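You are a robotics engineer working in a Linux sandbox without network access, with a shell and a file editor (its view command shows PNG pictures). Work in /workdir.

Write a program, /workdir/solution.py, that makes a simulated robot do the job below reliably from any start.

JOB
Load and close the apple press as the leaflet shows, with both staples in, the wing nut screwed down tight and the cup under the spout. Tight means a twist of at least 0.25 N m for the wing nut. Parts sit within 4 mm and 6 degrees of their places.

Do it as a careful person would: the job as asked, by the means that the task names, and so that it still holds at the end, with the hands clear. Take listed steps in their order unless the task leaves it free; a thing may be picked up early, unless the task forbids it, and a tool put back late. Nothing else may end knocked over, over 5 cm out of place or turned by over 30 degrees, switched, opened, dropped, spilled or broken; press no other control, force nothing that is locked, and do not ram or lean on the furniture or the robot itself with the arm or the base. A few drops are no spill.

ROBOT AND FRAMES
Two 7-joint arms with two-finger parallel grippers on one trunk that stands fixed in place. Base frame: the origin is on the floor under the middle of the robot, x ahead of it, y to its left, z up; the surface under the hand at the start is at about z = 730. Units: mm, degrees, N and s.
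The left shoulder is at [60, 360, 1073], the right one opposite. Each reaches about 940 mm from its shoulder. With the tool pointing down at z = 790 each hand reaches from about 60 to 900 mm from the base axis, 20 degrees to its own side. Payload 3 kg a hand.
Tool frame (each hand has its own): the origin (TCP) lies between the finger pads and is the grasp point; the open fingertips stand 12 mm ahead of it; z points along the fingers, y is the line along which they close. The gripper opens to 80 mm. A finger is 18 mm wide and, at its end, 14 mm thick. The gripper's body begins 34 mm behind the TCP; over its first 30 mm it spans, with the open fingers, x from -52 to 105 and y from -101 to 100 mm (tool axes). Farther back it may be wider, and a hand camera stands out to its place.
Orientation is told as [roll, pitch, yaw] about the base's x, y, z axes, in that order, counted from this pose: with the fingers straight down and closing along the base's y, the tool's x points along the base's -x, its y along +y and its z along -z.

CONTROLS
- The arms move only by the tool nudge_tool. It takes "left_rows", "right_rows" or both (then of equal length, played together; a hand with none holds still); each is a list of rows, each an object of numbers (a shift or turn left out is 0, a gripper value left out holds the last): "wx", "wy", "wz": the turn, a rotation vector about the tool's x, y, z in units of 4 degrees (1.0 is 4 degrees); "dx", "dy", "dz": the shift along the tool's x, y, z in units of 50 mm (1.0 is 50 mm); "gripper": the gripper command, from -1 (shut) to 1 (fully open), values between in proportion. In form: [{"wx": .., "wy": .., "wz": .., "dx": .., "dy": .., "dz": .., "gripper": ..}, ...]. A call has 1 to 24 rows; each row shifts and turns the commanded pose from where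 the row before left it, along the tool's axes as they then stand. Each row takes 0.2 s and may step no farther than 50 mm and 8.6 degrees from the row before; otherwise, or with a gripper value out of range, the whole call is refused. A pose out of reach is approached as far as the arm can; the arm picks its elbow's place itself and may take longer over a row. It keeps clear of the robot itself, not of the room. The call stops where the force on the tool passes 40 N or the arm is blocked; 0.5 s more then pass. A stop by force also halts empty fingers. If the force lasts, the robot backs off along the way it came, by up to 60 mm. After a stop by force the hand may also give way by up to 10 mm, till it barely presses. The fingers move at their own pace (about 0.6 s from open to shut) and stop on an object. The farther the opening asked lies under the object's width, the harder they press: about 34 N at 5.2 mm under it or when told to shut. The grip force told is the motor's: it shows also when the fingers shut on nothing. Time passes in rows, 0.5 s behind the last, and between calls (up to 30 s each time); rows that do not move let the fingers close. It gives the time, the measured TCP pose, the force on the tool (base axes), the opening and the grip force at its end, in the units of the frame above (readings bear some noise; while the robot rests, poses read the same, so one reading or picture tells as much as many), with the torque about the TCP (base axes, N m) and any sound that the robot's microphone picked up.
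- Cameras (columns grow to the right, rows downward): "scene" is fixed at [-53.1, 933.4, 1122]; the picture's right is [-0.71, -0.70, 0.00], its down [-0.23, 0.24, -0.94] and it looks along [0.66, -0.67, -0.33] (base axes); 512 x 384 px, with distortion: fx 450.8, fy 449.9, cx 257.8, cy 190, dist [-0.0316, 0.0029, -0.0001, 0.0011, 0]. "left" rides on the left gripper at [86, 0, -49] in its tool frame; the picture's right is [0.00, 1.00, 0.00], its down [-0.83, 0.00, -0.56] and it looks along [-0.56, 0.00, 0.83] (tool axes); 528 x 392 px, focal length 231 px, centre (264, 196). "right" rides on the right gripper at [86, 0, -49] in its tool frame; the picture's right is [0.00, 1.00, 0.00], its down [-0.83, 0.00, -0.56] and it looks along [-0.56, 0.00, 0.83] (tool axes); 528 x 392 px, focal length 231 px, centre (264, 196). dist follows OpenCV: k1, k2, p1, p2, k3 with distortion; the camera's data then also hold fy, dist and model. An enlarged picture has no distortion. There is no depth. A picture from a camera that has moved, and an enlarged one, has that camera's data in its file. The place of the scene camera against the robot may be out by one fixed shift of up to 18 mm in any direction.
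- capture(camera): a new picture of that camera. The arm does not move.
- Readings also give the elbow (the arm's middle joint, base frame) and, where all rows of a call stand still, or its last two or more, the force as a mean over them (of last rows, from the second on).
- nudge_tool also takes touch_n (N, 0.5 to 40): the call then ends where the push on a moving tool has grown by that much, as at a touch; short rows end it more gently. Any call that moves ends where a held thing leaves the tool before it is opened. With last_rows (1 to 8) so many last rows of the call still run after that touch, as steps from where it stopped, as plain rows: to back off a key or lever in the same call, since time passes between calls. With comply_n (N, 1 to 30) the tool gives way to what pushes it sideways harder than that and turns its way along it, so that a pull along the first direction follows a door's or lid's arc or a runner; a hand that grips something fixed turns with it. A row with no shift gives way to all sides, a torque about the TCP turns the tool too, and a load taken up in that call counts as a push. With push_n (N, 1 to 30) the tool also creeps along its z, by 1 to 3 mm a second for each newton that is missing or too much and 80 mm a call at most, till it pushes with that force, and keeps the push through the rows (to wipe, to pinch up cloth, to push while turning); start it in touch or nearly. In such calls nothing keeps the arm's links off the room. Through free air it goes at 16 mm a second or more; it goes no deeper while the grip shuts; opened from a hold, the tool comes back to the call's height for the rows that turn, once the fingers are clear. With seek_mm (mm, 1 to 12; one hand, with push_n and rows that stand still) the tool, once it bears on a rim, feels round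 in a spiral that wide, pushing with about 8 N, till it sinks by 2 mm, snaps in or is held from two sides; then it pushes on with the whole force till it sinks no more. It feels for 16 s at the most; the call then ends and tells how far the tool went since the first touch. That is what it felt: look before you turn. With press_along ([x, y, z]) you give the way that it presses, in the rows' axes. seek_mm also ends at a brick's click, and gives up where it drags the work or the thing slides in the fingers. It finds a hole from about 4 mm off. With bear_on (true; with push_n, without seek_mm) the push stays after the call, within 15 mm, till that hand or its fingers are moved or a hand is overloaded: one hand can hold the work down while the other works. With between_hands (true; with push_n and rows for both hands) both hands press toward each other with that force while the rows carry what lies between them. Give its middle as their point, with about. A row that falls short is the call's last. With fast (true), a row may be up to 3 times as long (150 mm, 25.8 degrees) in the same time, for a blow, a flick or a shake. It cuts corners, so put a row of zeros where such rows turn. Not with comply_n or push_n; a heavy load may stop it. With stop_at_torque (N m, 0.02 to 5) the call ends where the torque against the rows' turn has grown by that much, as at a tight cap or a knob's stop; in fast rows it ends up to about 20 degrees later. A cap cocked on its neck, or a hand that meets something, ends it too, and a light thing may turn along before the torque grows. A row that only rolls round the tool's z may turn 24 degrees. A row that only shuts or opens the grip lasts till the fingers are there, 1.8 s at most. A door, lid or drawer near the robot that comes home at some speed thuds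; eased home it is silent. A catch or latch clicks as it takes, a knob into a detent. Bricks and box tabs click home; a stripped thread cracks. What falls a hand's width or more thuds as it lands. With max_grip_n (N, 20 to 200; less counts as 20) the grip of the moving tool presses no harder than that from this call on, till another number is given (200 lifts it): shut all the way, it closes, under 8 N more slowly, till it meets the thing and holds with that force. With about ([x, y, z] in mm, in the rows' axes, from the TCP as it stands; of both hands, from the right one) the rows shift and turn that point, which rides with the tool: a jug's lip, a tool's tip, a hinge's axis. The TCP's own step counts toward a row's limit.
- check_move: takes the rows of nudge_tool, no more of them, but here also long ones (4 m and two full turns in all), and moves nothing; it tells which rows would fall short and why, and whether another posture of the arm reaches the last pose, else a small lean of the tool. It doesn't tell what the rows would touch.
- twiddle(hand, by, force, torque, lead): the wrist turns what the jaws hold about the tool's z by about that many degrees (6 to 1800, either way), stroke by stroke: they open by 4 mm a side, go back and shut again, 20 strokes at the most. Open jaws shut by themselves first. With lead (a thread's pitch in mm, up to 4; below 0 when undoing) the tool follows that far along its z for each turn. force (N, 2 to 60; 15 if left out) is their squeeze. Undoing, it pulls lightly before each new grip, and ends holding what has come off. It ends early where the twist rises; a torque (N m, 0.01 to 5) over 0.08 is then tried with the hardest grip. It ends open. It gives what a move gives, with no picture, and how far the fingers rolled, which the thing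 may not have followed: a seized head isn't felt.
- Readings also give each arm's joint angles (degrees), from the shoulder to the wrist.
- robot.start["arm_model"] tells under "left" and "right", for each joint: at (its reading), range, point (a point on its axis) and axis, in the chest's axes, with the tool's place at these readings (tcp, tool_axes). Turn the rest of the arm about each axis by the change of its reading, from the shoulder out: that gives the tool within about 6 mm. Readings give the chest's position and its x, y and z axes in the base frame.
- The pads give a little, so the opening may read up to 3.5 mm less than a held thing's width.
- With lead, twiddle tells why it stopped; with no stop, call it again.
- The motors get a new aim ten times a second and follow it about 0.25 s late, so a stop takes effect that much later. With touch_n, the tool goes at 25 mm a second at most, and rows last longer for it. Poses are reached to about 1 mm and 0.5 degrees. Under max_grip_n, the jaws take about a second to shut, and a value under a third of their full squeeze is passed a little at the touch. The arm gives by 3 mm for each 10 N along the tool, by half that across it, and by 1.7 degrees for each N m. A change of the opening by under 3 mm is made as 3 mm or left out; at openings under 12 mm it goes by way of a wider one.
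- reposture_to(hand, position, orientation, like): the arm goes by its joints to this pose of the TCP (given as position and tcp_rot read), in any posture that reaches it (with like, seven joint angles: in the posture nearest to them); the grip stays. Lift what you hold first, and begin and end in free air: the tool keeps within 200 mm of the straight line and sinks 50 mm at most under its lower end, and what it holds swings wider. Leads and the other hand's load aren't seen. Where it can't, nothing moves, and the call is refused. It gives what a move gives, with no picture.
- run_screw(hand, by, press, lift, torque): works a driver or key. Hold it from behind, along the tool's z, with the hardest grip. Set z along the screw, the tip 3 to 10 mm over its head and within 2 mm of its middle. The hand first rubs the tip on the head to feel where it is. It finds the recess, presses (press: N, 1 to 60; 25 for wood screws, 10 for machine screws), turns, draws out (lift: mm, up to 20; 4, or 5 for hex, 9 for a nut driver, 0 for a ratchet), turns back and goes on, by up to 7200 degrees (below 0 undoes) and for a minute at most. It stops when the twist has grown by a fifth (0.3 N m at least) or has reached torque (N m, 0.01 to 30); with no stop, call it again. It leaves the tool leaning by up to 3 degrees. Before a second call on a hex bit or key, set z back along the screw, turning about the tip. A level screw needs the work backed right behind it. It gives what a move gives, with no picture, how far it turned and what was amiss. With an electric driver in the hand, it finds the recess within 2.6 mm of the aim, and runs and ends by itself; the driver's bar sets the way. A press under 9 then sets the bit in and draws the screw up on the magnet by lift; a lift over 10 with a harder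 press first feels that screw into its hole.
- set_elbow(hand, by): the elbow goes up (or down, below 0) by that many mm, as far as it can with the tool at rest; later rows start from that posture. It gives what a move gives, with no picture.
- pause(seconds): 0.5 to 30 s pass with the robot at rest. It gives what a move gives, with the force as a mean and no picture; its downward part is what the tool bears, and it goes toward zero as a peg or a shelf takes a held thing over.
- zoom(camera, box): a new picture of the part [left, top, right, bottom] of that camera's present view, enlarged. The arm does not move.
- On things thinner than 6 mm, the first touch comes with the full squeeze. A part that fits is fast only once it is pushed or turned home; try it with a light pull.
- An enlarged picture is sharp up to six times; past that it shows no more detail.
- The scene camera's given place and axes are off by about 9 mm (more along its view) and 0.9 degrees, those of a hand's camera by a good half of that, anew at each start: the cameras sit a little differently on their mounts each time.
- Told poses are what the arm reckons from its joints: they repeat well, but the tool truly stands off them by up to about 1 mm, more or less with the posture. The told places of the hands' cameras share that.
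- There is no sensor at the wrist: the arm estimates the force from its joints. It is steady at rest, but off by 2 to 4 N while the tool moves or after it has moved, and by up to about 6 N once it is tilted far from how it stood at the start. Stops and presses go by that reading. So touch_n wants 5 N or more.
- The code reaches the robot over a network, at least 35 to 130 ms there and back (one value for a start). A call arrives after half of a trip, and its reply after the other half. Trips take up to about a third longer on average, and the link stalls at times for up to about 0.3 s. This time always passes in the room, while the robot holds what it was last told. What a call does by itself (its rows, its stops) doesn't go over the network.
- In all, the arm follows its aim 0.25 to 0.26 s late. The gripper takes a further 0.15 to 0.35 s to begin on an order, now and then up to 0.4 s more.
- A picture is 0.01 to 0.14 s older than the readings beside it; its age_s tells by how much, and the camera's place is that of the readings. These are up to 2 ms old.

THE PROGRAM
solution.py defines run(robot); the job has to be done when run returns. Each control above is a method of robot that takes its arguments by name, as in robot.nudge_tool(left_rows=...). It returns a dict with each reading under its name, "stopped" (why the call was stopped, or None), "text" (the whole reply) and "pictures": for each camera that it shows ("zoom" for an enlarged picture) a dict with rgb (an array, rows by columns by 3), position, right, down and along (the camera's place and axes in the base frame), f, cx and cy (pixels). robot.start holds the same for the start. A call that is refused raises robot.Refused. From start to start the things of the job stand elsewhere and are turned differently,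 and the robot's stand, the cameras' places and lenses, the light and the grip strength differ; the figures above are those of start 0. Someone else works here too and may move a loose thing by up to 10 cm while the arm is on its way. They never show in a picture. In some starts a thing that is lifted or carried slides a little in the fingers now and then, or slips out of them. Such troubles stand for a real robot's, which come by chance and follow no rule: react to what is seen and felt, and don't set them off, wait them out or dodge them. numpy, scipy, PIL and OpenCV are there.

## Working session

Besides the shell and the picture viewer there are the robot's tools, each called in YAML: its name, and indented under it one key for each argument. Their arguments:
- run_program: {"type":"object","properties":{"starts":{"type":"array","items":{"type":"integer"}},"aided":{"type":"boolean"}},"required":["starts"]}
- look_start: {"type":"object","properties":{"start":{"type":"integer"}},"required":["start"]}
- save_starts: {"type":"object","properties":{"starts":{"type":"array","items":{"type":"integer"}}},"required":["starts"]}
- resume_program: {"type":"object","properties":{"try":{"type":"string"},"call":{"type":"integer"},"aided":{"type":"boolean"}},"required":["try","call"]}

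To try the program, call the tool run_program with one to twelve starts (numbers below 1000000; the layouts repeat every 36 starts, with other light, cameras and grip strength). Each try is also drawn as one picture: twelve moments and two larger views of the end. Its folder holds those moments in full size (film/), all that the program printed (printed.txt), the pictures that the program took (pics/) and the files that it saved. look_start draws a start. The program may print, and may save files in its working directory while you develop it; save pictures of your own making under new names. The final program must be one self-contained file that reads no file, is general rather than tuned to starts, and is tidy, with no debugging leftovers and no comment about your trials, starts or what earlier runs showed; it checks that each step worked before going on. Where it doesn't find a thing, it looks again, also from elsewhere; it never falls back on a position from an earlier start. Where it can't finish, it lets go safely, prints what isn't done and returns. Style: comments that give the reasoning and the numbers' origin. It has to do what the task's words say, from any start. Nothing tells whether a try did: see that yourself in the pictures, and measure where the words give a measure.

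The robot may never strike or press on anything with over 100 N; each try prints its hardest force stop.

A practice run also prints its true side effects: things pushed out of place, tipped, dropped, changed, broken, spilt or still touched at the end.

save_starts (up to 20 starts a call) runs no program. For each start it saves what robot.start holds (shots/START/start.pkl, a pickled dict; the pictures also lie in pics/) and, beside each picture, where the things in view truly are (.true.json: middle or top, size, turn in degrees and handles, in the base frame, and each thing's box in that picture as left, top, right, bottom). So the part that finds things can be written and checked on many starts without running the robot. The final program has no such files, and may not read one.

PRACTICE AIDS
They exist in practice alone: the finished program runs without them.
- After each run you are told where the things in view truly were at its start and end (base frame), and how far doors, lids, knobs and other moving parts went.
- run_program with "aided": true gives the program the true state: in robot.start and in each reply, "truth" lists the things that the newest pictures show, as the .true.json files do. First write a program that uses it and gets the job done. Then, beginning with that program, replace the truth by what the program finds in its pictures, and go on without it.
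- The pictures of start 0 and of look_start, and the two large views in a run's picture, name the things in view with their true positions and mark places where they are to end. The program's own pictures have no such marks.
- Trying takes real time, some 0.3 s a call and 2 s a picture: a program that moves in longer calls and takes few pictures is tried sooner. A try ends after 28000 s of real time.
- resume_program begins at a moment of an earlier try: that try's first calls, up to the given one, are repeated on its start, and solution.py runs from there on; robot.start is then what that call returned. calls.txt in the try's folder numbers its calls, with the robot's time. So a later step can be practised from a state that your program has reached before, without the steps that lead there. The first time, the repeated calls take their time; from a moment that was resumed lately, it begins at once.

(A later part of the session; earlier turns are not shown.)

```bash
cd /workdir && cat dev/src/60_job.py dev/dev.py
```

```text
# ---------------------------------------------------------------- the job

# Where the hands survey the table from, 360 mm above it: x, y, heading and lean.
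STATIONS = {"right": [(680, -300, 0, 0), (640, -60, 25, 0), (450, -380, -70, 20), (450, -60, 60, 20), (560, -200, 160, 20)],
            "left": [(680, 250, 0, 0), (640, 600, 25, 0), (430, 620, 70, 20), (450, 200, -60, 20), (560, 400, -160, 20)]}
OTHER_STATIONS = {"right": [(720, -160, -30, 0), (600, -460, -100, 10), (400, -220, 0, 15), (560, -20, 110, 15)],
                  "left": [(720, 440, 30, 0), (580, 720, 100, 10), (400, 420, 0, 15), (580, 120, -110, 15)]}
# The parts that are easiest to tell come first; what is known is left out of the later searches.
SEARCH_ORDER = (STAND, PLATE, NUT, BOARD, LEAFLET, HOLDER, BASKET, BAG, BLOCK, CUP)
SEEN, GONE = 0.45, 0.3  # an outline's support: a thing in its place has over 0.5, bare table under 0.2
IN_HAND = [(1.5, 0.5, 1, 1, 2, 1), (5, 0.5, 5, 2, 6, 3)]  # spreads in the tool's axes: as gripped, and slid
OFF_SHIFT, OFF_TURN = 3.0, 4.5  # the task's 4 mm and 6 degrees, less the cameras' error
TIGHT = 0.8  # N m: the task's 0.25, with room for a reading that is off by 0.2
MOST_TROUBLES = 8  # in one step


class Job:
    def __init__(self, link):
        self.hands = {name: Hand(link, name) for name in HANDS}
        self.planner = Planner({name: hand.arm for name, hand in self.hands.items()})
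        self.steps = leaflet_steps()
        self.things, self.table, self.tight = [], None, False
        self.setbacks = Counter()  # for each choice of hand and grip

    def all_of(self, kind):
        return [thing for thing in self.things if thing.kind is kind]

    @property
    def stand(self):
        return self.all_of(STAND)[0]

    def press(self):
        return [self.stand] + [thing for thing in self.things if thing.place]

    def open_places(self, step):
        return [place for place in step if all(thing.place is not place for thing in self.things)]

    # ------------------------------------------------------------ getting about

    def travel(self, hand, path, joints=None, strain=None):
        """Brings the hand to the path's start, in a posture from which it can follow the rest."""
        arm, load = hand.arm, hand.load()
        relief = Relief([thing for thing in self.things if thing is not hand.thing])
        pace = dict(step=30.0, turn=7.0) if hand.thing else {}
        if joints is None:
            (joints,), (strain,) = arm.solve(path[:1], relief)
        cost, way, _ = arm.best_way(hand.joints, hand.pose, path, relief, load)
        # A change of posture swings the hand about, so with a load it is the last resort.
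        if cost < (IMPOSSIBLE if hand.thing else strain + 1.6) and hand.reaches(way):
            return hand.move(*way, **pace)
        gate = arm.gate(path[0])
        cost, way, joints = arm.best_way(joints, path[0], [gate], relief, load)
        if cost >= IMPOSSIBLE:
            raise Trouble(f"the {hand.name} hand finds no way")
        self.rise(hand)
        hand.reposture(gate, joints)
        hand.move(*way[::-1], path[0], **pace)

    def rise(self, hand):
        relief = Relief([thing for thing in self.things if thing is not hand.thing])
        hand.move(*hand.arm.best_way(hand.joints, hand.pose, [hand.arm.gate(hand.pose)], relief, hand.load())[1])

    def park(self, hand):
        """Beside its own shoulder the hand is out of the other arm's way."""
        side = np.sign(hand.arm.shoulder[1])
        pose = frame((270, 620 * side, TABLE + 370), tool_axes(50 * side, 0))
        if apart(hand.pose, pose)[0] > 20:
            self.travel(hand, [pose])

    def call_up(self, name):
        for hand in self.hands.values():
            if hand.name != name:
                self.park(hand)
        return self.hands[name]

    # ------------------------------------------------------------ looking

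    def survey(self):
        """Looks over the whole table, and again from elsewhere if something is missing."""
        views = []
        for stations in (STATIONS, OTHER_STATIONS):
            for name, spots in stations.items():
                hand = self.call_up(name)
                for x, y, heading, lean in spots:
                    self.travel(hand, [frame((x, y, TABLE + 360), tool_axes(heading, lean))])
                    views.append(hand.look())
            if self.table is None:
                self.calibrate(views)
            self.recognise(views)
            if all(len(self.all_of(kind)) == kind.count for kind in SEARCH_ORDER + (STAPLE,)):
                return

    def calibrate(self, views):
        """The fingers show how each camera sits; the bare table shows its colour cast."""
        for hand in self.hands.values():
            own = [view for view in views if view.camera is hand.camera]
            for _ in range(2):
                fit(own, mount(hand.camera), [])
            hand.camera.tint = table_tint(own)
        self.table = table_outline(views)

    def recognise(self, views):
        for thing in [thing for thing in self.things if not thing.place and thing.kind is not STAND]:
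            if (locate(views, thing, self.things, [thing.kind.slack(3)]) or 0) < SEEN:
                self.things.remove(thing)
        for kind in SEARCH_ORDER:
            missing = kind.count - len(self.all_of(kind))
            if missing:
                self.things += find(views, kind, self.things, self.table)[:missing]
            if kind in (BOARD, CUP):
                # Each thing is seen from several sides, which also trims the cameras' places.
                bodies = [Body([thing], thing.kind.slack(5)) for thing in self.things if not thing.place]
                refine(views, bodies + [mount(hand.camera) for hand in self.hands.values()], self.things, (4, 3, 2, 1.5))
        for holder, side in itertools.product(self.all_of(HOLDER), (1, -1)):
            staple = Thing(STAPLE, holder.pose @ frame((0, side * HOLDER_SEAT, HOLDER_TOP - PRONG)))
            others = self.all_of(STAPLE)
            if len(others) < STAPLE.count and not any(overlap(staple, other) for other in others):
                if (locate(views, staple, self.things, [STAPLE.slack(1)]) or 0) > GONE:
                    self.things.append(staple)

    def confirm(self, views, thing, least=SEEN):
        """Measures a standing thing anew."""
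        share = locate(views, thing, self.things, [thing.kind.slack(3), thing.kind.slack(12)])
        if share is not None and share < least:
            raise Lost(thing)

    def measure_press(self, views):
        fit(views, Body(self.press(), level(2.5, 1), self.stand.pose), self.things)
        share, count = support(views, self.stand, self.things)
        if count > 60 and share < GONE:
            raise Lost(self.stand)

    def measure_held(self, hand, starts=None):
        """Takes a picture, measures how the part lies in the fingers and gives the view."""
        view = hand.look()
        share = locate([view], hand.thing, self.things, IN_HAND, view.tool, starts)
        if share is not None and share < GONE:
            raise Trouble(f"the {hand.thing.kind.name} does not lie in the fingers as it was gripped")
        hand.held = inv(view.tool) @ hand.thing.pose
        return view

    def misfit(self, thing, place):
        """How far a part is off its place, as a share of what is allowed."""
        errors = []
        for pose in place.poses():
            own = inv(self.stand.pose @ pose) @ thing.pose
            turn = norm(rotvec(own[:3, :3])) if place.period else tilt_of(own)
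            middle = thing.kind.shape.middle
            errors.append(max(norm(apply(own, middle) - middle) / OFF_SHIFT, turn / OFF_TURN))
        return min(errors)

    # ------------------------------------------------------------ taking and giving

    def take(self, hand, plan):
        thing, grip = plan.thing, plan.grip
        self.travel(hand, plan.path, plan.joints, plan.strain)
        if not hand.reaches(plan.path[1:]):
            raise Trouble(f"the {hand.name} arm cannot follow the way for the {thing.kind.name}")
        hand.jaws(plan.opening)
        views, planned = [hand.look()], thing.middle()
        self.confirm(views, thing)
        for other in self.things:
            if other is not thing and other not in self.press() and norm(other.middle() - planned) < 260:
                self.confirm(views, other, GONE)
        if norm(thing.middle() - planned) > 8:
            raise Trouble(f"the {thing.kind.name} has moved")
        tool = thing.pose @ grip.tool
        hand.move(shifted(tool, z=HOVER - 10))
        if hand.feel(tool):
            raise Trouble(f"the hand touched something on its way down to the {thing.kind.name}")
        # One more look, since the thing may have been moved during the way down.
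        if (locate([hand.look()], Thing(thing.kind, thing.pose), self.others(thing), [thing.kind.slack(2)]) or 1) < GONE:
            raise Lost(thing)
        hand.settle(tool)
        hand.jaws(0)
        if abs(hand.width - grip.width) > (4 if grip.exact else 9):
            raise Trouble(f"the jaws shut to {hand.width:.0f} mm on the {thing.kind.name}, not to {grip.width:.0f}")
        hand.thing, hand.held, gripped = thing, inv(grip.seated), inv(hand.pose) @ thing.pose
        hand.move(shifted(hand.pose, z=LIFT), step=12.0)
        self.measure_held(hand, [hand.pose @ hand.held, hand.pose @ gripped])

    def others(self, thing):
        return [other for other in self.things if other is not thing]

    def lower(self, hand, pose, fall=0.0):
        """Lowers the held part by feel to about this pose and tells whether it got down there."""
        tool = hand.tool_for(pose)
        if not (hand.pose[2, 3] > tool[2, 3] + 7 and hand.feel(shifted(tool, z=6), step=4.0)):
            hand.feel(shifted(tool, z=-10), step=1.2)
        return hand.pose[2, 3] - tool[2, 3] < fall + 2.8

    def give(self, hand, goal):
        """Carries the held part to the goal and lowers it there; it is still held afterwards."""
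        self.travel(hand, [hand.tool_for(pose) for pose in (goal.outside(), goal.above(), goal.at())])
        if goal.place:
            self.measure_press([self.measure_held(hand)])
        # What catches on an edge is lifted and tried again a little to the side.
        for aside in ((0, 0), (0, 0), (1.5, 0), (0, 1.5), (-1.5, 0), (0, -1.5)):
            hand.move(hand.tool_for(goal.above()), step=15.0)
            view = self.measure_held(hand)
            if goal.place:
                self.measure_press([view])
            if goal.place and hand.thing.kind is STAPLE:
                down = self.pin(hand, goal, view, aside)
            else:
                hand.settle(hand.tool_for(goal.at(*aside, goal.rise)))
                down = self.lower(hand, goal.at(*aside), goal.fall)
            if down:
                return
            hand.move(at_height(hand.pose, hand.tool_for(goal.above())[2, 3]), step=12.0)
        raise Trouble(f"the {hand.thing.kind.name} does not go down into its place")

    def pin(self, hand, goal, view, aside):
        """Puts a staple into the lugs and tells whether it went down.

        The halves may stand too far apart for both prongs at once. So the staple tilts, one
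        prong goes in a little and draws its half up, and the other one follows as it rights itself.
        """
        halves, level_pose = self.all_of(BASKET), goal.at()
        refine([view], [Body([half], level(1.5, 1.5)) for half in halves], self.things)
        holes = np.vstack([apply(half.pose, [(x, HOLE_Y, LUG_TOP) for x in (HOLE_X, -HOLE_X)]) for half in halves])
        holes = apply(inv(level_pose), holes + self.stand.pose[:3, :2] @ aside)
        lead, other = sorted(holes[np.argsort(norm(holes, axis=1))[:2]], key=lambda hole: -abs(hole[1]))
        side = np.sign(lead[1])
        line = (lead - other) / norm(lead - other)
        axes = rot([0, 0, -np.degrees(np.arcsin(side * line[0]))])

        def staple(tip, height, tilt):
            """The staple's frame with the leading tip at a height over a point."""
            return level_pose @ frame(tip + [0, 0, height], axes @ rot([-side * tilt, 0, 0])) @ frame((0, -side * HOLE_Y, 0))

        hand.move(hand.tool_for(staple(lead, 6, 15)), step=10.0, turn=4.0)
        hand.settle(hand.tool_for(staple(lead, 3, 15)))
        drawn = other + 2 * HOLE_Y * line
        for pose in (staple(lead, -4, 15), staple(drawn, -4, 15), staple(drawn, -5, 0)):
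            if hand.feel(hand.tool_for(pose), step=1.0):
                return False
        return self.lower(hand, staple(drawn, -PRONG, 0))

    def release(self, hand, pose):
        """Lets go of the part, which then stands at about this pose, and gives two views of it."""
        thing, hand.thing = hand.thing, None
        thing.pose = pose
        hand.jaws(hand.width + RELEASE + 2)
        hand.move(shifted(hand.pose, z=HOVER / 2), step=10.0)
        views = [hand.look()]
        hand.move(shifted(hand.pose, z=HOVER / 2))
        return views + [hand.look()]

    def transfer(self, plan):
        hand, thing, goal = self.call_up(plan.hand), plan.thing, plan.goal
        origin = Goal(thing.pose)
        try:
            self.take(hand, plan)
            self.give(hand, goal)
        except Trouble:
            if hand.thing:
                self.put_back(hand, origin)
            raise
        if thing.kind is NUT and goal.place:
            return self.screw_down(hand, goal.place)
        views = self.release(hand, goal.at())
        if goal.place:
            self.measure_press(views)
        self.confirm(views, thing, GONE)
        if goal.place and self.misfit(thing, goal.place) < 1:
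            thing.place = goal.place
        else:
            thing.detours += 1

    def put_back(self, hand, origin):
        self.travel(hand, [hand.tool_for(shifted(origin.above(), z=30)), hand.tool_for(origin.at())])
        self.lower(hand, origin.at())
        self.release(hand, origin.at())

    # ------------------------------------------------------------ the wing nut

    def screw_down(self, hand, place):
        """Turns the nut, which the hand holds on the screw's tip, down in half turns till it is tight."""
        nut, start = hand.thing, hand.pose
        nut.pose, nut.place, hand.thing = start @ hand.held, place, None
        axis, above_foot = start[:2, 3], start[2, 3] - nut.pose[2, 3]
        for _ in range(20):  # 12 mm at a pitch of 2 mm are 12 half turns
            before = hand.pose
            self.tight = self.stroke(hand)
            nut.pose = frame((*axis, hand.pose[2, 3] - above_foot), hand.pose[:3, :3] @ before[:3, :3].T @ nut.pose[:3, :3])
            height = hand.pose[2, 3]
            hand.jaws(56)
            hand.move(shifted(hand.pose, z=34))
            if self.tight:
                break
            # The pads may slip on the hub, so the wings are looked at. The fingers come down
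            # 35 degrees ahead, close behind the wings, which they push once it gets hard.
            hand.roll(-180, 22.5)
            locate([hand.look()], nut, self.things, [level(1, 3), level(1, 20)])
            ahead = wrap(yaw_of(nut.pose) - 35 - yaw_of(hand.pose @ frame(axes=DOWN)), 180)
            tool = frame((*axis, height), tool_axes(yaw_of(hand.pose @ frame(axes=DOWN)) + ahead, 0))
            hand.move(shifted(tool, z=30))
            if hand.feel(tool):
                raise Trouble("the fingers touched the wing nut on their way down")
            hand.settle(tool)
            hand.jaws(0)

    def stroke(self, hand):
        """Turns as far as the wrist goes, pushing lightly; tells whether the nut got tight."""
        while (room := hand.arm.roll_room(hand.joints)) > 8:
            if not hand.roll(min(room, 240), 10, push_n=5, stop_at_torque=0.5):
                continue
            # The torque reads true only at rest, so the last of the way goes in small steps.
            for _ in range(4):
                hand.roll(4, 2)
                if hand.reading("wrist_torque")[2] > TIGHT:
                    hand.roll(-4, 2)
                    return True
        return False

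    # ------------------------------------------------------------ all steps

    def plan(self, places):
        kind = places[0].kind
        parts = [thing for thing in self.all_of(kind) if not thing.place]
        if not parts or not self.all_of(STAND):
            raise Trouble(f"the {(STAND if parts else kind).name} is not to be seen")
        # A part that lies on the press but not in its place is in the others' way.
        parts = [part for part in parts if part.pose[2, 3] > TABLE + BASE_TOP / 2] or parts
        goals = [Goal(pose, place, self.stand) for place in places for pose in place.poses()]
        plans = self.planner.choose(self.things, parts, goals, self.table)
        if not plans:
            raise Trouble(f"no grip brings the {kind.name} to its place")
        return min(plans, key=lambda plan: plan.cost + self.setbacks[plan.hand, plan.grip])

    def clear_hands(self):
        """Opens the hands a little and takes them up."""
        for hand in self.hands.values():
            if hand.pose[2, 3] < TABLE + SCREW_TOP + 80:
                hand.thing = None
                hand.jaws(hand.width + RELEASE)
                hand.feel(shifted(hand.pose, z=HOVER), step=10.0, touch=15.0)
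                self.rise(hand)

    def do_step(self, step):
        for attempt in range(len(step) * 3 + MOST_TROUBLES):
            places = self.open_places(step)
            if not places:
                return
            try:
                plan = self.plan(places)
                self.setbacks[plan.hand, plan.grip] += 1
                self.transfer(plan)
                self.setbacks[plan.hand, plan.grip] -= bool(plan.thing.place)
            except Trouble as trouble:
                print(f"Looking again: {trouble}.")
                self.clear_hands()
                if isinstance(trouble, Lost) and trouble.thing.kind is not STAND:
                    self.things.remove(trouble.thing)
                self.survey()
        raise Trouble(f"the {step[0].kind.name} did not get into its place")

    def work(self):
        for hand in self.hands.values():
            hand.move(at_height(hand.pose, TABLE + 370))
        self.survey()
        for step in self.steps:
            self.do_step(step)

    def leave(self):
        self.clear_hands()
        for hand in self.hands.values():
            self.park(hand)

    def left_undone(self):
        undone = [f"{place.kind.name} not in place" for step in self.steps for place in self.open_places(step)]
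        return undone + ["wing nut not tight"] * (not self.tight)


def carry_out(job):
    for action in (job.work, job.leave):
        try:
            action()
        except Trouble as trouble:
            print(f"Giving up: {trouble}.")
    undone = job.left_undone()
    print("Not done: " + "; ".join(undone) + "." if undone else "The press is loaded and closed, the cup is under the spout.")


def run(robot):
    carry_out(Job(Link(robot)))


# ======================================================= DEV ONLY
import pickle, traceback, time
KN={'press stand':(STAND,(40,0)),'basket half':(BASKET,(0,44)),'pomace bag':(BAG,(0,43.5)),'press board':(BOARD,(0,37.7)),'basket staple':(STAPLE,(0,0)),'press block':(BLOCK,(0,0)),'thrust plate':(PLATE,(0,0)),'juice cup':(CUP,(0,0)),'wing nut':(NUT,(0,0))}
LOG=[]; NOTES=[]; LINES=[]
def f1(v,n=1): return np.round(np.array(v,float),n).tolist()
def say(*a): LINES.append(' '.join(map(str,(len(LOG),)+a)))
_print=print
def print(*a): say('PRINT',*a); _print(len(LOG),*a)
class LogLink(Link):
    truth=None
    def call(self,tool,**a):
        r=super().call(tool,**a); d=dict(r)
        if d.get('pictures'):
            d['pictures']={k:{**v,'rgb':cv2.imencode('.jpg',v['rgb'],[1,97,cv2.IMWRITE_JPEG_SAMPLING_FACTOR,cv2.IMWRITE_JPEG_SAMPLING_FACTOR_444])[1]} for k,v in d['pictures'].items()} if tool=='capture' else {}
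        LOG.append((tool,a,d))
        if tool=='capture': self.truth=r.get('truth')
        if r.get('stopped'): say('      stopped:',r['stopped'][:100])
        if tool=='check_move' and 'every row is in reach' not in r['text']: say('      check:',r['text'][:300])
        if tool=='reposture_to': say('      reposture')
        for line in r['text'].split('\n'):
            if 'sound' in line.lower() or 'heard' in line.lower(): say('      ',line)
        return r
JOB=[None]
def terr(thing):
    tr=JOB[0].hands['left'].link.truth or []
    c=[t for t in tr if t['name'] in KN and KN[t['name']][0] is thing.kind]
    if not c: return ''
    m=apply(thing.pose,(*KN[c[0]['name']][1],thing.kind.shape.middle[2])); t=min(c,key=lambda t:norm(t['centre']-m))
    return f"err {f1(m-t['centre'])} {round(wrap(yaw_of(thing.pose)-t['yaw'],thing.kind.period or 1e-9),1)} tilt {round(tilt_of(thing.pose),1)}/{t['tilt']}"
_locate=locate
def locate(views,thing,scene,spreads,pivot=None,starts=None):
    p=thing.pose; m=thing.middle(); r=_locate(views,thing,scene,spreads,pivot,starts); tag='held' if pivot is not None else 'loc'
    if pivot is not None or thing.kind is JOB[0].kind or (r is not None and r<0.5):
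        say('    ',tag,thing.kind.name,r and round(r,2),support(views,thing,scene)[1],'by',f1(thing.middle()-m),round(apart(p,thing.pose)[1],1),terr(thing))
    return r
_look=Hand.look
def look(self):
    v=_look(self); NOTES.append((len(LOG),self.name,self.pose,self.width,self.camera.pose.copy(),self.camera.tint,[(t.kind.name,t.pose.copy(),bool(t.place)) for t in JOB[0].things])); return v
Hand.look=look
class DevJob(Job):
    kind=None
    def recognise(self,views):
        t=time.time(); super().recognise(views)
        say('survey',len(views),'missing',[k.name for k in SEARCH_ORDER+(STAPLE,) if len(self.all_of(k))<k.count],round(time.time()-t))
    def transfer(self,plan):
        g=plan.grip; self.kind=plan.thing.kind
        say('==',self.kind.name,plan.hand,'lean',g.lean,'roll',g.roll,'skew',round(g.skew),'cost',round(plan.cost,1),'place' if plan.goal.place else 'TABLE',f1(plan.thing.middle(),0),'grip',f1(g.tool[:3,3],0),'t',self.hands['left'].link.readings['time_s'])
        try: return super().transfer(plan)
        finally: self.kind=None
    def measure_press(self,views):
        p=self.stand.pose; super().measure_press(views)
        say('     press',f1(support(views,self.stand,self.things),2),'by',f1(self.stand.pose[:2,3]-p[:2,3]),round(apart(p,self.stand.pose)[1],1),terr(self.stand))
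    def lower(self,hand,pose,fall=0.0):
        r=super().lower(hand,pose,fall); say('     lower',r,f1(hand.pose[:3,3]-hand.tool_for(pose)[:3,3]),'w',hand.width,'F',f1(hand.reading('wrist_force'))); 
        if not r: print('high',hand.thing.kind.name)
        return r
    def pin(self,hand,goal,view,aside):
        r=super().pin(hand,goal,view,aside); say('     pin',r,[terr(b) for b in self.all_of(BASKET)])
        if not r: print('pin miss')
        return r
    def misfit(self,thing,place):
        r=super().misfit(thing,place); say('     misfit',round(r,2))
        if r>=1: print('misfit',thing.kind.name,round(r,2))
        return r
    def stroke(self,hand):
        r=super().stroke(hand); say('     stroke',r,f1(apply(inv(self.stand.pose),hand.pose[:3,3])),'w',hand.width,'F',f1(hand.reading('wrist_force')),'T',hand.reading('wrist_torque')[2]); return r
def run(robot):
    JOB[0]=job=DevJob(LogLink(robot))
    try: carry_out(job)
    except Exception: print(traceback.format_exc()[-900:])
    finally:
        open('dev.txt','w').write('\n'.join(LINES)+'\n'); pickle.dump((LOG,NOTES,robot.start['arm_model']),open('log.pkl','wb'))
```

```bash
cd /workdir && cut -c1-170 runs/019_start47/dev.txt | head -230
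```

```text
44 survey 10 missing [] 57
44 == bag left lean 25 roll 0.0 skew 0 cost 1.4 place [810.0, 456.0, 767.0] grip [-26.0, 42.0, 61.0] t 80.0
46       reposture
50      loc bag 0.95 178 by [-0.6, 1.0, 0.0] 1.5 err [-0.7, 0.2, 0.0] 0.0 tilt 0.0/0
53      loc bag 0.61 252 by [-0.1, 0.3, 0.0] 0.1 err [-0.8, 0.5, 0.0] -0.0 tilt 0.0/0
59      held bag 0.84 206 by [-0.6, -0.4, 1.4] 1.2 err [-1.3, -0.0, 1.9] 0.3 tilt 1.2/0
63      held bag 0.9 208 by [-0.3, -0.2, -0.3] 0.7 err [-1.7, -0.7, 1.6] 0.1 tilt 0.6/1
63      press [0.84, 142.0] by [1.5, 0.2] 0.3 err [0.2, 0.8, -0.3] 0.0 tilt 0.0/0
65      held bag 0.89 206 by [-0.4, -0.0, 0.1] 0.7 err [-1.9, -0.3, 1.3] 0.2 tilt 0.8/2
65      press [0.74, 176.0] by [-0.9, 0.7] 0.4 err [-0.4, 1.5, -0.3] 0.4 tilt 0.0/0
70       stopped: stopped in row 9 (left hand): the force on the tool changed by as much as was asked; the commanded p
70      lower True [0.4, -0.6, 2.0] w 55.9 F [-1.5, -0.4, -2.2]
75      press [0.83, 676.0] by [-0.5, -0.4] 0.0 err [-1.0, 1.1, -0.3] 0.3 tilt 0.0/0
75      loc bag 0.85 390 by [0.9, 0.0, 0.0] 0.2 err [-0.3, 0.3, -0.0] 0.2 tilt 0.0/0
75      misfit 0.49
75 == bag left lean 15 roll 0.0 skew 0 cost 6.3 place [771.0, 131.0, 767.0] grip [-26.0, 42.0, 60.0] t 152.7
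80      loc bag 0.81 186 by [0.8, 0.1, 0.0] 0.1 err [-0.9, 0.3, 0.0] -0.1 tilt 0.0/0
83      loc bag 0.59 239 by [0.5, -0.0, 0.0] 0.1 err [-0.5, 0.3, 0.0] 0.0 tilt 0.0/0
89      held bag 0.89 195 by [-0.8, -1.2, 1.8] 2.2 err [-0.3, -0.6, 1.6] 0.7 tilt 2.1/0
93      held bag 0.91 193 by [-0.3, 0.8, -0.4] 0.2 err [1.0, 2.2, 1.2] 1.1 tilt 0.4/3
93      press [0.8, 58.0] by [-0.1, 0.6] 0.2 err [-0.9, 1.7, -0.3] 0.5 tilt 0.0/0
95      held bag 0.91 189 by [0.3, -0.0, 0.4] 0.4 err [0.9, 2.2, 1.8] 0.7 tilt 0.6/2
95      press [0.69, 93.0] by [-2.1, 1.8] 0.9 err [-2.5, 3.6, -0.3] 1.4 tilt 0.0/0
100       stopped: stopped in row 6 (left hand): the force on the tool changed by as much as was asked; the commanded p
100      lower False [0.0, -0.1, 3.7] w 55.4 F [0.3, 0.6, -1.4]
100 PRINT high bag
103      held bag 0.92 193 by [-0.3, 0.0, -0.5] 0.1 err [0.0, 3.0, 0.9] 0.5 tilt 0.4/2
103      press [0.55, 89.0] by [-0.9, -0.2] 0.4 err [-3.1, 3.4, -0.3] 1.8 tilt 0.0/0
107       stopped: stopped in row 7 (left hand): the force on the tool changed by as much as was asked; the commanded p
107      lower True [-0.1, 0.2, 2.3] w 55.4 F [1.5, 0.2, -3.6]
112      press [0.54, 381.0] by [0.4, 0.3] 0.1 err [-2.7, 3.7, -0.3] 1.8 tilt 0.0/0
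112      loc bag 0.82 403 by [-1.1, -0.8, 0.0] 0.4 err [0.0, 0.9, -0.0] -0.6 tilt 0.0/0
112      misfit 0.62
112 == basket half left lean 45 roll 0.0 skew 0 cost 3.9 place [582.0, 374.0, 774.0] grip [-22.0, 76.0, 86.0] t 199.7
117      loc basket half 0.84 441 by [0.8, 0.7, 0.0] 0.6 err [-0.5, 0.7, -0.1] -0.1 tilt 0.0/0
117      loc basket half 0.75 34 by [-0.2, 0.2, 0.0] 0.1 err [-1.2, 1.0, -0.1] 0.2 tilt 0.0/0
120      loc basket half 0.8 355 by [0.1, 0.4, -0.0] 0.0 err [-0.4, 1.1, -0.1] -0.1 tilt 0.0/0
126      held basket half 0.87 292 by [0.1, -0.6, 0.2] 0.5 err [-0.3, 1.3, 0.2] -0.0 tilt 0.2/0
130      held basket half 0.77 288 by [-0.3, 1.0, -0.3] 0.3 err [-0.0, 0.2, 0.6] 0.3 tilt 0.3/0
130      press [0.75, 140.0] by [3.2, -2.8] 1.2 err [-0.4, 0.9, -0.3] 0.6 tilt 0.0/0
132      held basket half 0.77 261 by [-0.4, -0.8, -0.1] 0.2 err [-0.9, -0.1, 0.0] 0.3 tilt 0.4/0
132      press [0.91, 112.0] by [-0.4, -0.3] 0.0 err [-0.8, 0.5, -0.3] 0.6 tilt 0.0/0
137       stopped: stopped in row 4 (left hand): the force on the tool changed by as much as was asked; the commanded p
137      lower True [-0.2, 0.6, 7.8] w 9.2 F [-1.8, -0.2, 2.0]
142      press [0.88, 359.0] by [0.5, 0.1] 0.3 err [-0.5, 0.6, -0.3] 0.3 tilt 0.0/0
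142      loc basket half 0.75 624 by [0.2, 1.3, 0.0] 0.2 err [-1.0, 0.4, -0.1] -0.6 tilt 0.0/0
142      misfit 0.34
142 == basket half left lean 45 roll 0.0 skew 0 cost 4.3 place [329.0, 349.0, 774.0] grip [0.0, 79.0, 86.0] t 239.0
147      loc basket half 0.8 390 by [0.8, -0.3, 0.0] 0.2 err [-0.5, 0.7, -0.1] 0.4 tilt 0.0/0
150      loc basket half 0.77 309 by [0.1, -0.2, -0.0] 0.1 err [-0.4, 0.5, -0.1] 0.5 tilt 0.0/0
156      held basket half 0.76 253 by [-1.0, 0.8, 0.3] 1.9 err [-0.1, 0.4, -0.6] 0.4 tilt 0.4/0
160      held basket half 0.76 255 by [0.0, -0.4, 0.1] 0.6 err [-0.4, 0.3, 0.1] -0.1 tilt 0.3/1
160      press [0.78, 97.0] by [-0.5, 0.2] 0.2 err [-0.9, 0.9, -0.3] 0.5 tilt 0.0/0
162      held basket half 0.76 252 by [0.1, 0.3, 0.2] 0.3 err [-0.6, 0.6, 0.3] -0.5 tilt 0.5/0
162      press [0.75, 129.0] by [0.0, 0.0] 0.1 err [-0.9, 0.9, -0.3] 0.5 tilt 0.0/0
167       stopped: stopped in row 4 (left hand): the force on the tool changed by as much as was asked; the commanded p
167      lower True [0.7, 0.7, 8.4] w 9.5 F [-2.2, 0.1, 1.5]
172      press [0.8, 325.0] by [0.2, -0.1] 0.0 err [-0.8, 0.8, -0.3] 0.4 tilt 0.0/0
172      loc basket half 0.77 571 by [-0.1, 0.7, 0.0] 0.1 err [-0.3, -0.0, -0.1] 0.5 tilt 0.0/0
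172      misfit 0.29
172 == staple left lean 0 roll 0.0 skew 0 cost 0.2 place [560.0, 568.0, 764.0] grip [2.0, 0.0, 53.0] t 276.4
177      loc staple 0.81 97 by [0.0, 0.2, 0.0] 0.1 err [-0.6, 0.1, 0.0] -0.3 tilt 0.0/0
177      loc staple 0.68 100 by [0.5, 0.5, 0.0] 0.2 err [-0.5, 0.8, 0.0] -0.6 tilt 0.0/0
180      loc staple 0.74 144 by [0.6, -0.7, 0.0] 0.2 err [-0.0, -0.6, 0.0] -0.5 tilt 0.0/0
186      held staple 0.83 132 by [0.0, -0.7, -0.2] 0.5 err [-0.7, 0.4, 0.2] 0.5 tilt 0.1/0
189      held staple 0.8 132 by [-0.2, 0.1, -0.2] 0.3 err [-0.7, 0.3, 0.2] 0.4 tilt 0.8/0
189      press [0.81, 318.0] by [-0.4, -0.1] 0.1 err [-1.2, 0.7, -0.3] 0.3 tilt 0.0/0
191      held staple 0.81 133 by [-0.1, -0.3, -0.1] 0.2 err [-0.6, -0.0, 0.2] 0.4 tilt 0.2/1
191      press [0.76, 307.0] by [-0.0, -0.1] 0.0 err [-1.2, 0.6, -0.3] 0.4 tilt 0.0/0
200       stopped: stopped in row 10 (left hand): the force on the tool changed by as much as was asked; the commanded 
200      lower True [0.3, 0.4, 0.4] w 21.9 F [0.2, -1.3, 0.5]
200      pin True ['err [-0.9, 0.2, -0.1] -0.7 tilt 0.0/0', 'err [-0.5, -0.3, -0.1] 0.6 tilt 0.0/0']
205      press [0.76, 687.0] by [0.1, 0.1] 0.0 err [-1.1, 0.8, -0.3] 0.4 tilt 0.0/0
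205      loc staple 0.77 214 by [-0.1, 0.9, -0.0] 0.6 err [-0.2, 0.5, -0.0] -0.2 tilt 0.0/0
205      misfit 0.25
205 == staple left lean 40 roll 0.0 skew 0 cost 1.4 place [613.0, 601.0, 764.0] grip [-2.0, 0.0, 56.0] t 318.8
210      loc staple 0.68 77 by [-0.5, -0.1, 0.0] 0.3 err [-1.0, 0.7, 0.0] -0.9 tilt 0.0/0
213      loc staple 0.66 122 by [0.2, 0.1, 0.0] 0.1 err [-0.8, 0.8, 0.0] -1.0 tilt 0.0/0
219      held staple 0.67 74 by [0.6, -0.5, 0.9] 0.2 err [0.4, 0.6, 0.2] -0.6 tilt 0.3/0
223      held staple 0.72 75 by [-0.2, -0.1, -0.0] 1.0 err [0.7, 0.9, 0.3] -0.6 tilt 1.3/1
223      press [0.84, 174.0] by [0.5, 0.5] 0.1 err [-0.6, 1.3, -0.3] 0.3 tilt 0.0/0
225      held staple 0.8 67 by [0.1, -9.1, 1.7] 10.7 err [0.6, -8.3, 2.2] 0.5 tilt 10.9/1
225      press [0.71, 133.0] by [-0.1, -0.3] 0.0 err [-0.7, 1.0, -0.3] 0.4 tilt 0.0/0
230       stopped: stopped in row 6 (left hand): the force on the tool changed by as much as was asked; the commanded p
230      pin False ['err [-0.5, 0.5, -0.1] -0.2 tilt 0.0/0', 'err [0.1, 0.0, -0.1] 0.3 tilt 0.0/0']
230 PRINT pin miss
233      held staple 0.85 76 by [0.1, 0.7, -0.4] 6.6 err [0.5, -5.4, 0.2] -0.4 tilt 6.6/4
233      press [0.71, 179.0] by [-0.0, 0.8] 0.0 err [-0.7, 1.8, -0.3] 0.3 tilt 0.0/0
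238       stopped: stopped in row 7 (left hand): the force on the tool changed by as much as was asked; the commanded p
238      pin False ['err [-1.4, 0.9, -1.1] -0.3 tilt 0.0/1', 'err [0.6, 1.4, -0.1] 0.3 tilt 0.0/1']
238 PRINT pin miss
241      held staple 0.83 62 by [0.0, -0.2, 0.1] 0.6 err [1.4, -5.7, 0.1] 0.3 tilt 0.7/10
241      press [0.64, 185.0] by [-0.0, 0.8] 0.1 err [-0.7, 2.6, -0.3] 0.4 tilt 0.0/0
244       stopped: stopped in row 5 (left hand): the force on the tool changed by as much as was asked; the commanded p
244      pin False ['err [-1.4, 1.8, -1.1] -0.5 tilt 0.0/1', 'err [1.1, 1.2, -1.1] 0.6 tilt 0.0/1']
244 PRINT pin miss
247      held staple 0.82 62 by [0.0, -0.3, -0.0] 0.3 err [0.3, -6.3, -0.1] -0.5 tilt 0.4/11
247      press [0.68, 190.0] by [-0.1, -0.4] 0.0 err [-0.9, 2.2, -0.3] 0.3 tilt 0.0/0
252       stopped: stopped in row 5 (left hand): the force on the tool changed by as much as was asked; the commanded p
252      pin False ['err [-1.6, 0.6, -1.1] 0.2 tilt 0.0/1', 'err [1.0, 0.8, -1.1] -0.3 tilt 0.0/1']
252 PRINT pin miss
255      held staple 0.82 74 by [0.0, 0.6, 0.3] 0.4 err [1.3, -5.9, -0.3] 0.0 tilt 0.4/11
255      press [0.56, 190.0] by [-0.1, 1.4] 0.0 err [-0.9, 3.6, -0.3] 0.4 tilt 0.0/0
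260       stopped: stopped in row 4 (left hand): the force on the tool changed by as much as was asked; the commanded p
260      pin False ['err [-2.0, 1.5, -1.1] -0.1 tilt 0.0/1', 'err [1.0, 1.1, -1.1] -0.1 tilt 0.0/1']
260 PRINT pin miss
263      held staple 0.8 63 by [0.0, -0.2, -0.0] 0.3 err [0.3, -5.9, 0.3] 0.5 tilt 0.3/11
263      press [0.53, 193.0] by [0.1, 2.7] 0.0 err [-0.8, 6.3, -0.3] 0.3 tilt 0.0/0
268       stopped: stopped in row 5 (left hand): the force on the tool changed by as much as was asked; the commanded p
268      pin False ['err [-2.2, 2.2, -2.1] -0.3 tilt 0.0/2', 'err [1.1, 2.2, -2.1] 1.0 tilt 0.0/2']
268 PRINT pin miss
273       stopped: stopped in row 13 (left hand): the force on the tool changed by as much as was asked; the commanded 
273      lower False [0.0, 0.3, 29.6] w 21.3 F [0.2, 0.4, 2.6]
273 PRINT high staple
278 PRINT Looking again: the staple does not go down into its place.
324      loc staple 0.19 136 by [4.0, -6.6, 0.0] 0.3 err [-122.5, 32.2, 30.0] -86.9 tilt 0.0/92
324      loc staple 0.39 116 by [0.0, 0.1, 0.0] 0.0 err [-181.7, 8.2, 30.0] -84.1 tilt 0.0/92
324 survey 10 missing [] 3
324 == staple left lean 40 roll 0.0 skew 0 cost 1.5 place [558.0, 570.0, 764.0] grip [2.0, 0.0, 56.0] t 493.3
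330      loc staple 0.51 86 by [-11.6, 20.7, 0.0] 2.2 err [-193.3, 28.9, 30.0] -81.8 tilt 0.0/92
330 PRINT Looking again: the staple has moved.
376      loc staple 0.33 108 by [1.5, -2.2, 0.0] 0.8 err [-191.8, 26.8, 30.0] -82.6 tilt 0.0/92
376      loc staple 0.39 116 by [0.1, -0.1, 0.0] 0.0 err [-181.4, 8.0, 30.0] -84.1 tilt 0.0/92
376 survey 10 missing [] 3
376 == staple left lean 20 roll 0.0 skew 0 cost 2.0 place [559.0, 570.0, 764.0] grip [-2.0, 0.0, 55.0] t 595.5
382      loc staple 0.45 91 by [-15.4, 28.9, 0.0] 0.4 err [-196.8, 36.9, 30.0] -84.5 tilt 0.0/92
382 PRINT Looking again: the staple has moved.
428      loc staple 0.31 114 by [1.8, -2.6, 0.0] 0.3 err [-194.9, 34.3, 30.0] -84.8 tilt 0.0/92
428      loc staple 0.4 109 by [0.1, 0.0, 0.0] 0.0 err [-181.7, 8.2, 30.0] -84.0 tilt 0.0/92
428 survey 10 missing [] 4
428 == staple left lean 20 roll 0.0 skew 0 cost 2.1 place [558.0, 570.0, 764.0] grip [2.0, 0.0, 55.0] t 696.5
434      loc staple 0.45 94 by [-22.7, 20.7, 0.0] 2.5 err [-204.5, 28.9, 30.0] -86.6 tilt 0.0/92
434 PRINT Looking again: the staple is no longer where it was.
480      loc staple 0.4 110 by [0.0, -0.1, 0.0] 0.0 err [-181.8, 8.1, 30.0] -84.1 tilt 0.0/92
480 survey 10 missing [] 3
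480 == staple left lean 20 roll 0.0 skew 0 cost 2.3 place [558.0, 570.0, 764.0] grip [-2.0, 0.0, 55.0] t 797.4
486      loc staple 0.35 93 by [15.6, -25.7, 0.0] 0.4 err [-166.1, -17.6, 30.0] -84.4 tilt 0.0/92
486 PRINT Looking again: the staple is no longer where it was.
531      loc staple 0.39 117 by [0.1, 0.0, 0.0] 0.0 err [-181.5, 7.8, 30.0] -84.0 tilt 0.0/92
531 survey 10 missing [] 5
531 == staple left lean 40 roll 0.0 skew 0 cost 2.3 place [558.0, 570.0, 764.0] grip [-2.0, 0.0, 56.0] t 897.7
533       reposture
537      loc staple 0.35 86 by [14.7, -20.4, 0.0] 0.7 err [-166.8, -12.6, 30.0] -84.7 tilt 0.0/92
537 PRINT Looking again: the staple is no longer where it was.
551       reposture
582      loc staple 0.4 115 by [0.1, 0.1, 0.0] 0.0 err [-181.8, 8.4, 30.0] -84.1 tilt 0.0/92
582 survey 10 missing [] 3
582 == staple left lean 40 roll 0.0 skew 0 cost 2.3 place [558.0, 570.0, 764.0] grip [2.0, 0.0, 56.0] t 1007.1
588      loc staple 0.27 60 by [14.2, -21.7, 0.0] 1.1 err [-167.6, -13.3, 30.0] -83.0 tilt 0.0/92
588 PRINT Looking again: the staple is no longer where it was.
633      loc staple 0.37 111 by [0.1, -0.1, 0.0] 0.0 err [-181.6, 8.1, 30.0] -84.1 tilt 0.0/92
633 survey 10 missing [] 3
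633 == staple left lean 40 roll 0.0 skew 0 cost 1.5 place [558.0, 570.0, 764.0] grip [-2.0, 0.0, 56.0] t 1108.2
639      loc staple 0.27 76 by [-1.4, -0.7, 0.0] 0.2 err [-183.0, 7.5, 30.0] -83.9 tilt 0.0/92
639 PRINT Looking again: the staple is no longer where it was.
685      loc staple 0.39 116 by [0.1, -0.0, 0.0] 0.0 err [-181.7, 8.0, 30.0] -84.1 tilt 0.0/92
685 survey 10 missing [] 3
685 == staple left lean 40 roll 0.0 skew 0 cost 1.5 place [558.0, 570.0, 764.0] grip [2.0, 0.0, 56.0] t 1208.8
691      loc staple 0.54 86 by [-10.9, 21.7, 0.0] 0.6 err [-192.7, 29.6, 30.0] -83.5 tilt 0.0/92
691 PRINT Looking again: the staple has moved.
737      loc staple 0.32 115 by [-2.4, 3.5, 0.0] 0.2 err [-195.1, 33.2, 30.0] -83.7 tilt 0.0/92
737      loc staple 0.38 111 by [0.1, 0.0, 0.0] 0.0 err [-181.7, 8.1, 30.0] -84.1 tilt 0.0/92
737 survey 10 missing [] 3
737 == staple left lean 20 roll 0.0 skew 0 cost 2.6 place [558.0, 570.0, 764.0] grip [2.0, 0.0, 55.0] t 1310.0
743      loc staple 0.31 90 by [16.8, -24.6, 0.0] 0.2 err [-164.9, -16.5, 30.0] -84.3 tilt 0.0/92
743 PRINT Looking again: the staple is no longer where it was.
788      loc staple 0.39 116 by [0.1, 0.1, 0.0] 0.0 err [-181.8, 7.8, 30.0] -84.0 tilt 0.0/92
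788 survey 10 missing [] 3
788 == staple left lean 20 roll 0.0 skew 0 cost 2.1 place [558.0, 570.0, 764.0] grip [2.0, 0.0, 55.0] t 1410.9
794      loc staple 0.43 91 by [-13.3, 27.4, -0.0] 1.3 err [-195.1, 35.2, 30.0] -85.3 tilt 0.0/92
794 PRINT Looking again: the staple is no longer where it was.
840      loc staple 0.37 109 by [0.1, 0.1, 0.0] 0.0 err [-181.8, 8.0, 30.0] -84.0 tilt 0.0/92
840 survey 10 missing [] 3
840 == staple left lean 20 roll 0.0 skew 0 cost 2.3 place [558.0, 570.0, 764.0] grip [-2.0, 0.0, 55.0] t 1511.8
846      loc staple 0.33 91 by [12.8, -28.9, 0.0] 0.4 err [-169.1, -20.9, 30.0] -83.6 tilt 0.0/92
846 PRINT Looking again: the staple is no longer where it was.
868       reposture
885       reposture
891      loc staple 0.38 108 by [0.0, 0.1, 0.0] 0.0 err [-181.9, 7.6, 30.0] -84.1 tilt 0.0/92
891 survey 10 missing [] 3
891 == staple left lean 40 roll 0.0 skew 0 cost 2.3 place [558.0, 570.0, 764.0] grip [-2.0, 0.0, 56.0] t 1623.0
897      loc staple 0.35 86 by [16.5, -19.8, 0.0] 4.5 err [-165.4, -12.1, 30.0] -79.6 tilt 0.0/92
897 PRINT Looking again: the staple is no longer where it was.
942      loc staple 0.39 117 by [0.1, -0.0, 0.0] 0.0 err [-181.8, 7.8, 30.0] -84.1 tilt 0.0/92
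942 survey 10 missing [] 3
942 PRINT Giving up: the staple did not get into its place.
945 PRINT Not done: staple not in place; board not in place; board not in place; block not in place; block not in place; block not in place; block not in place; thrust pl
```

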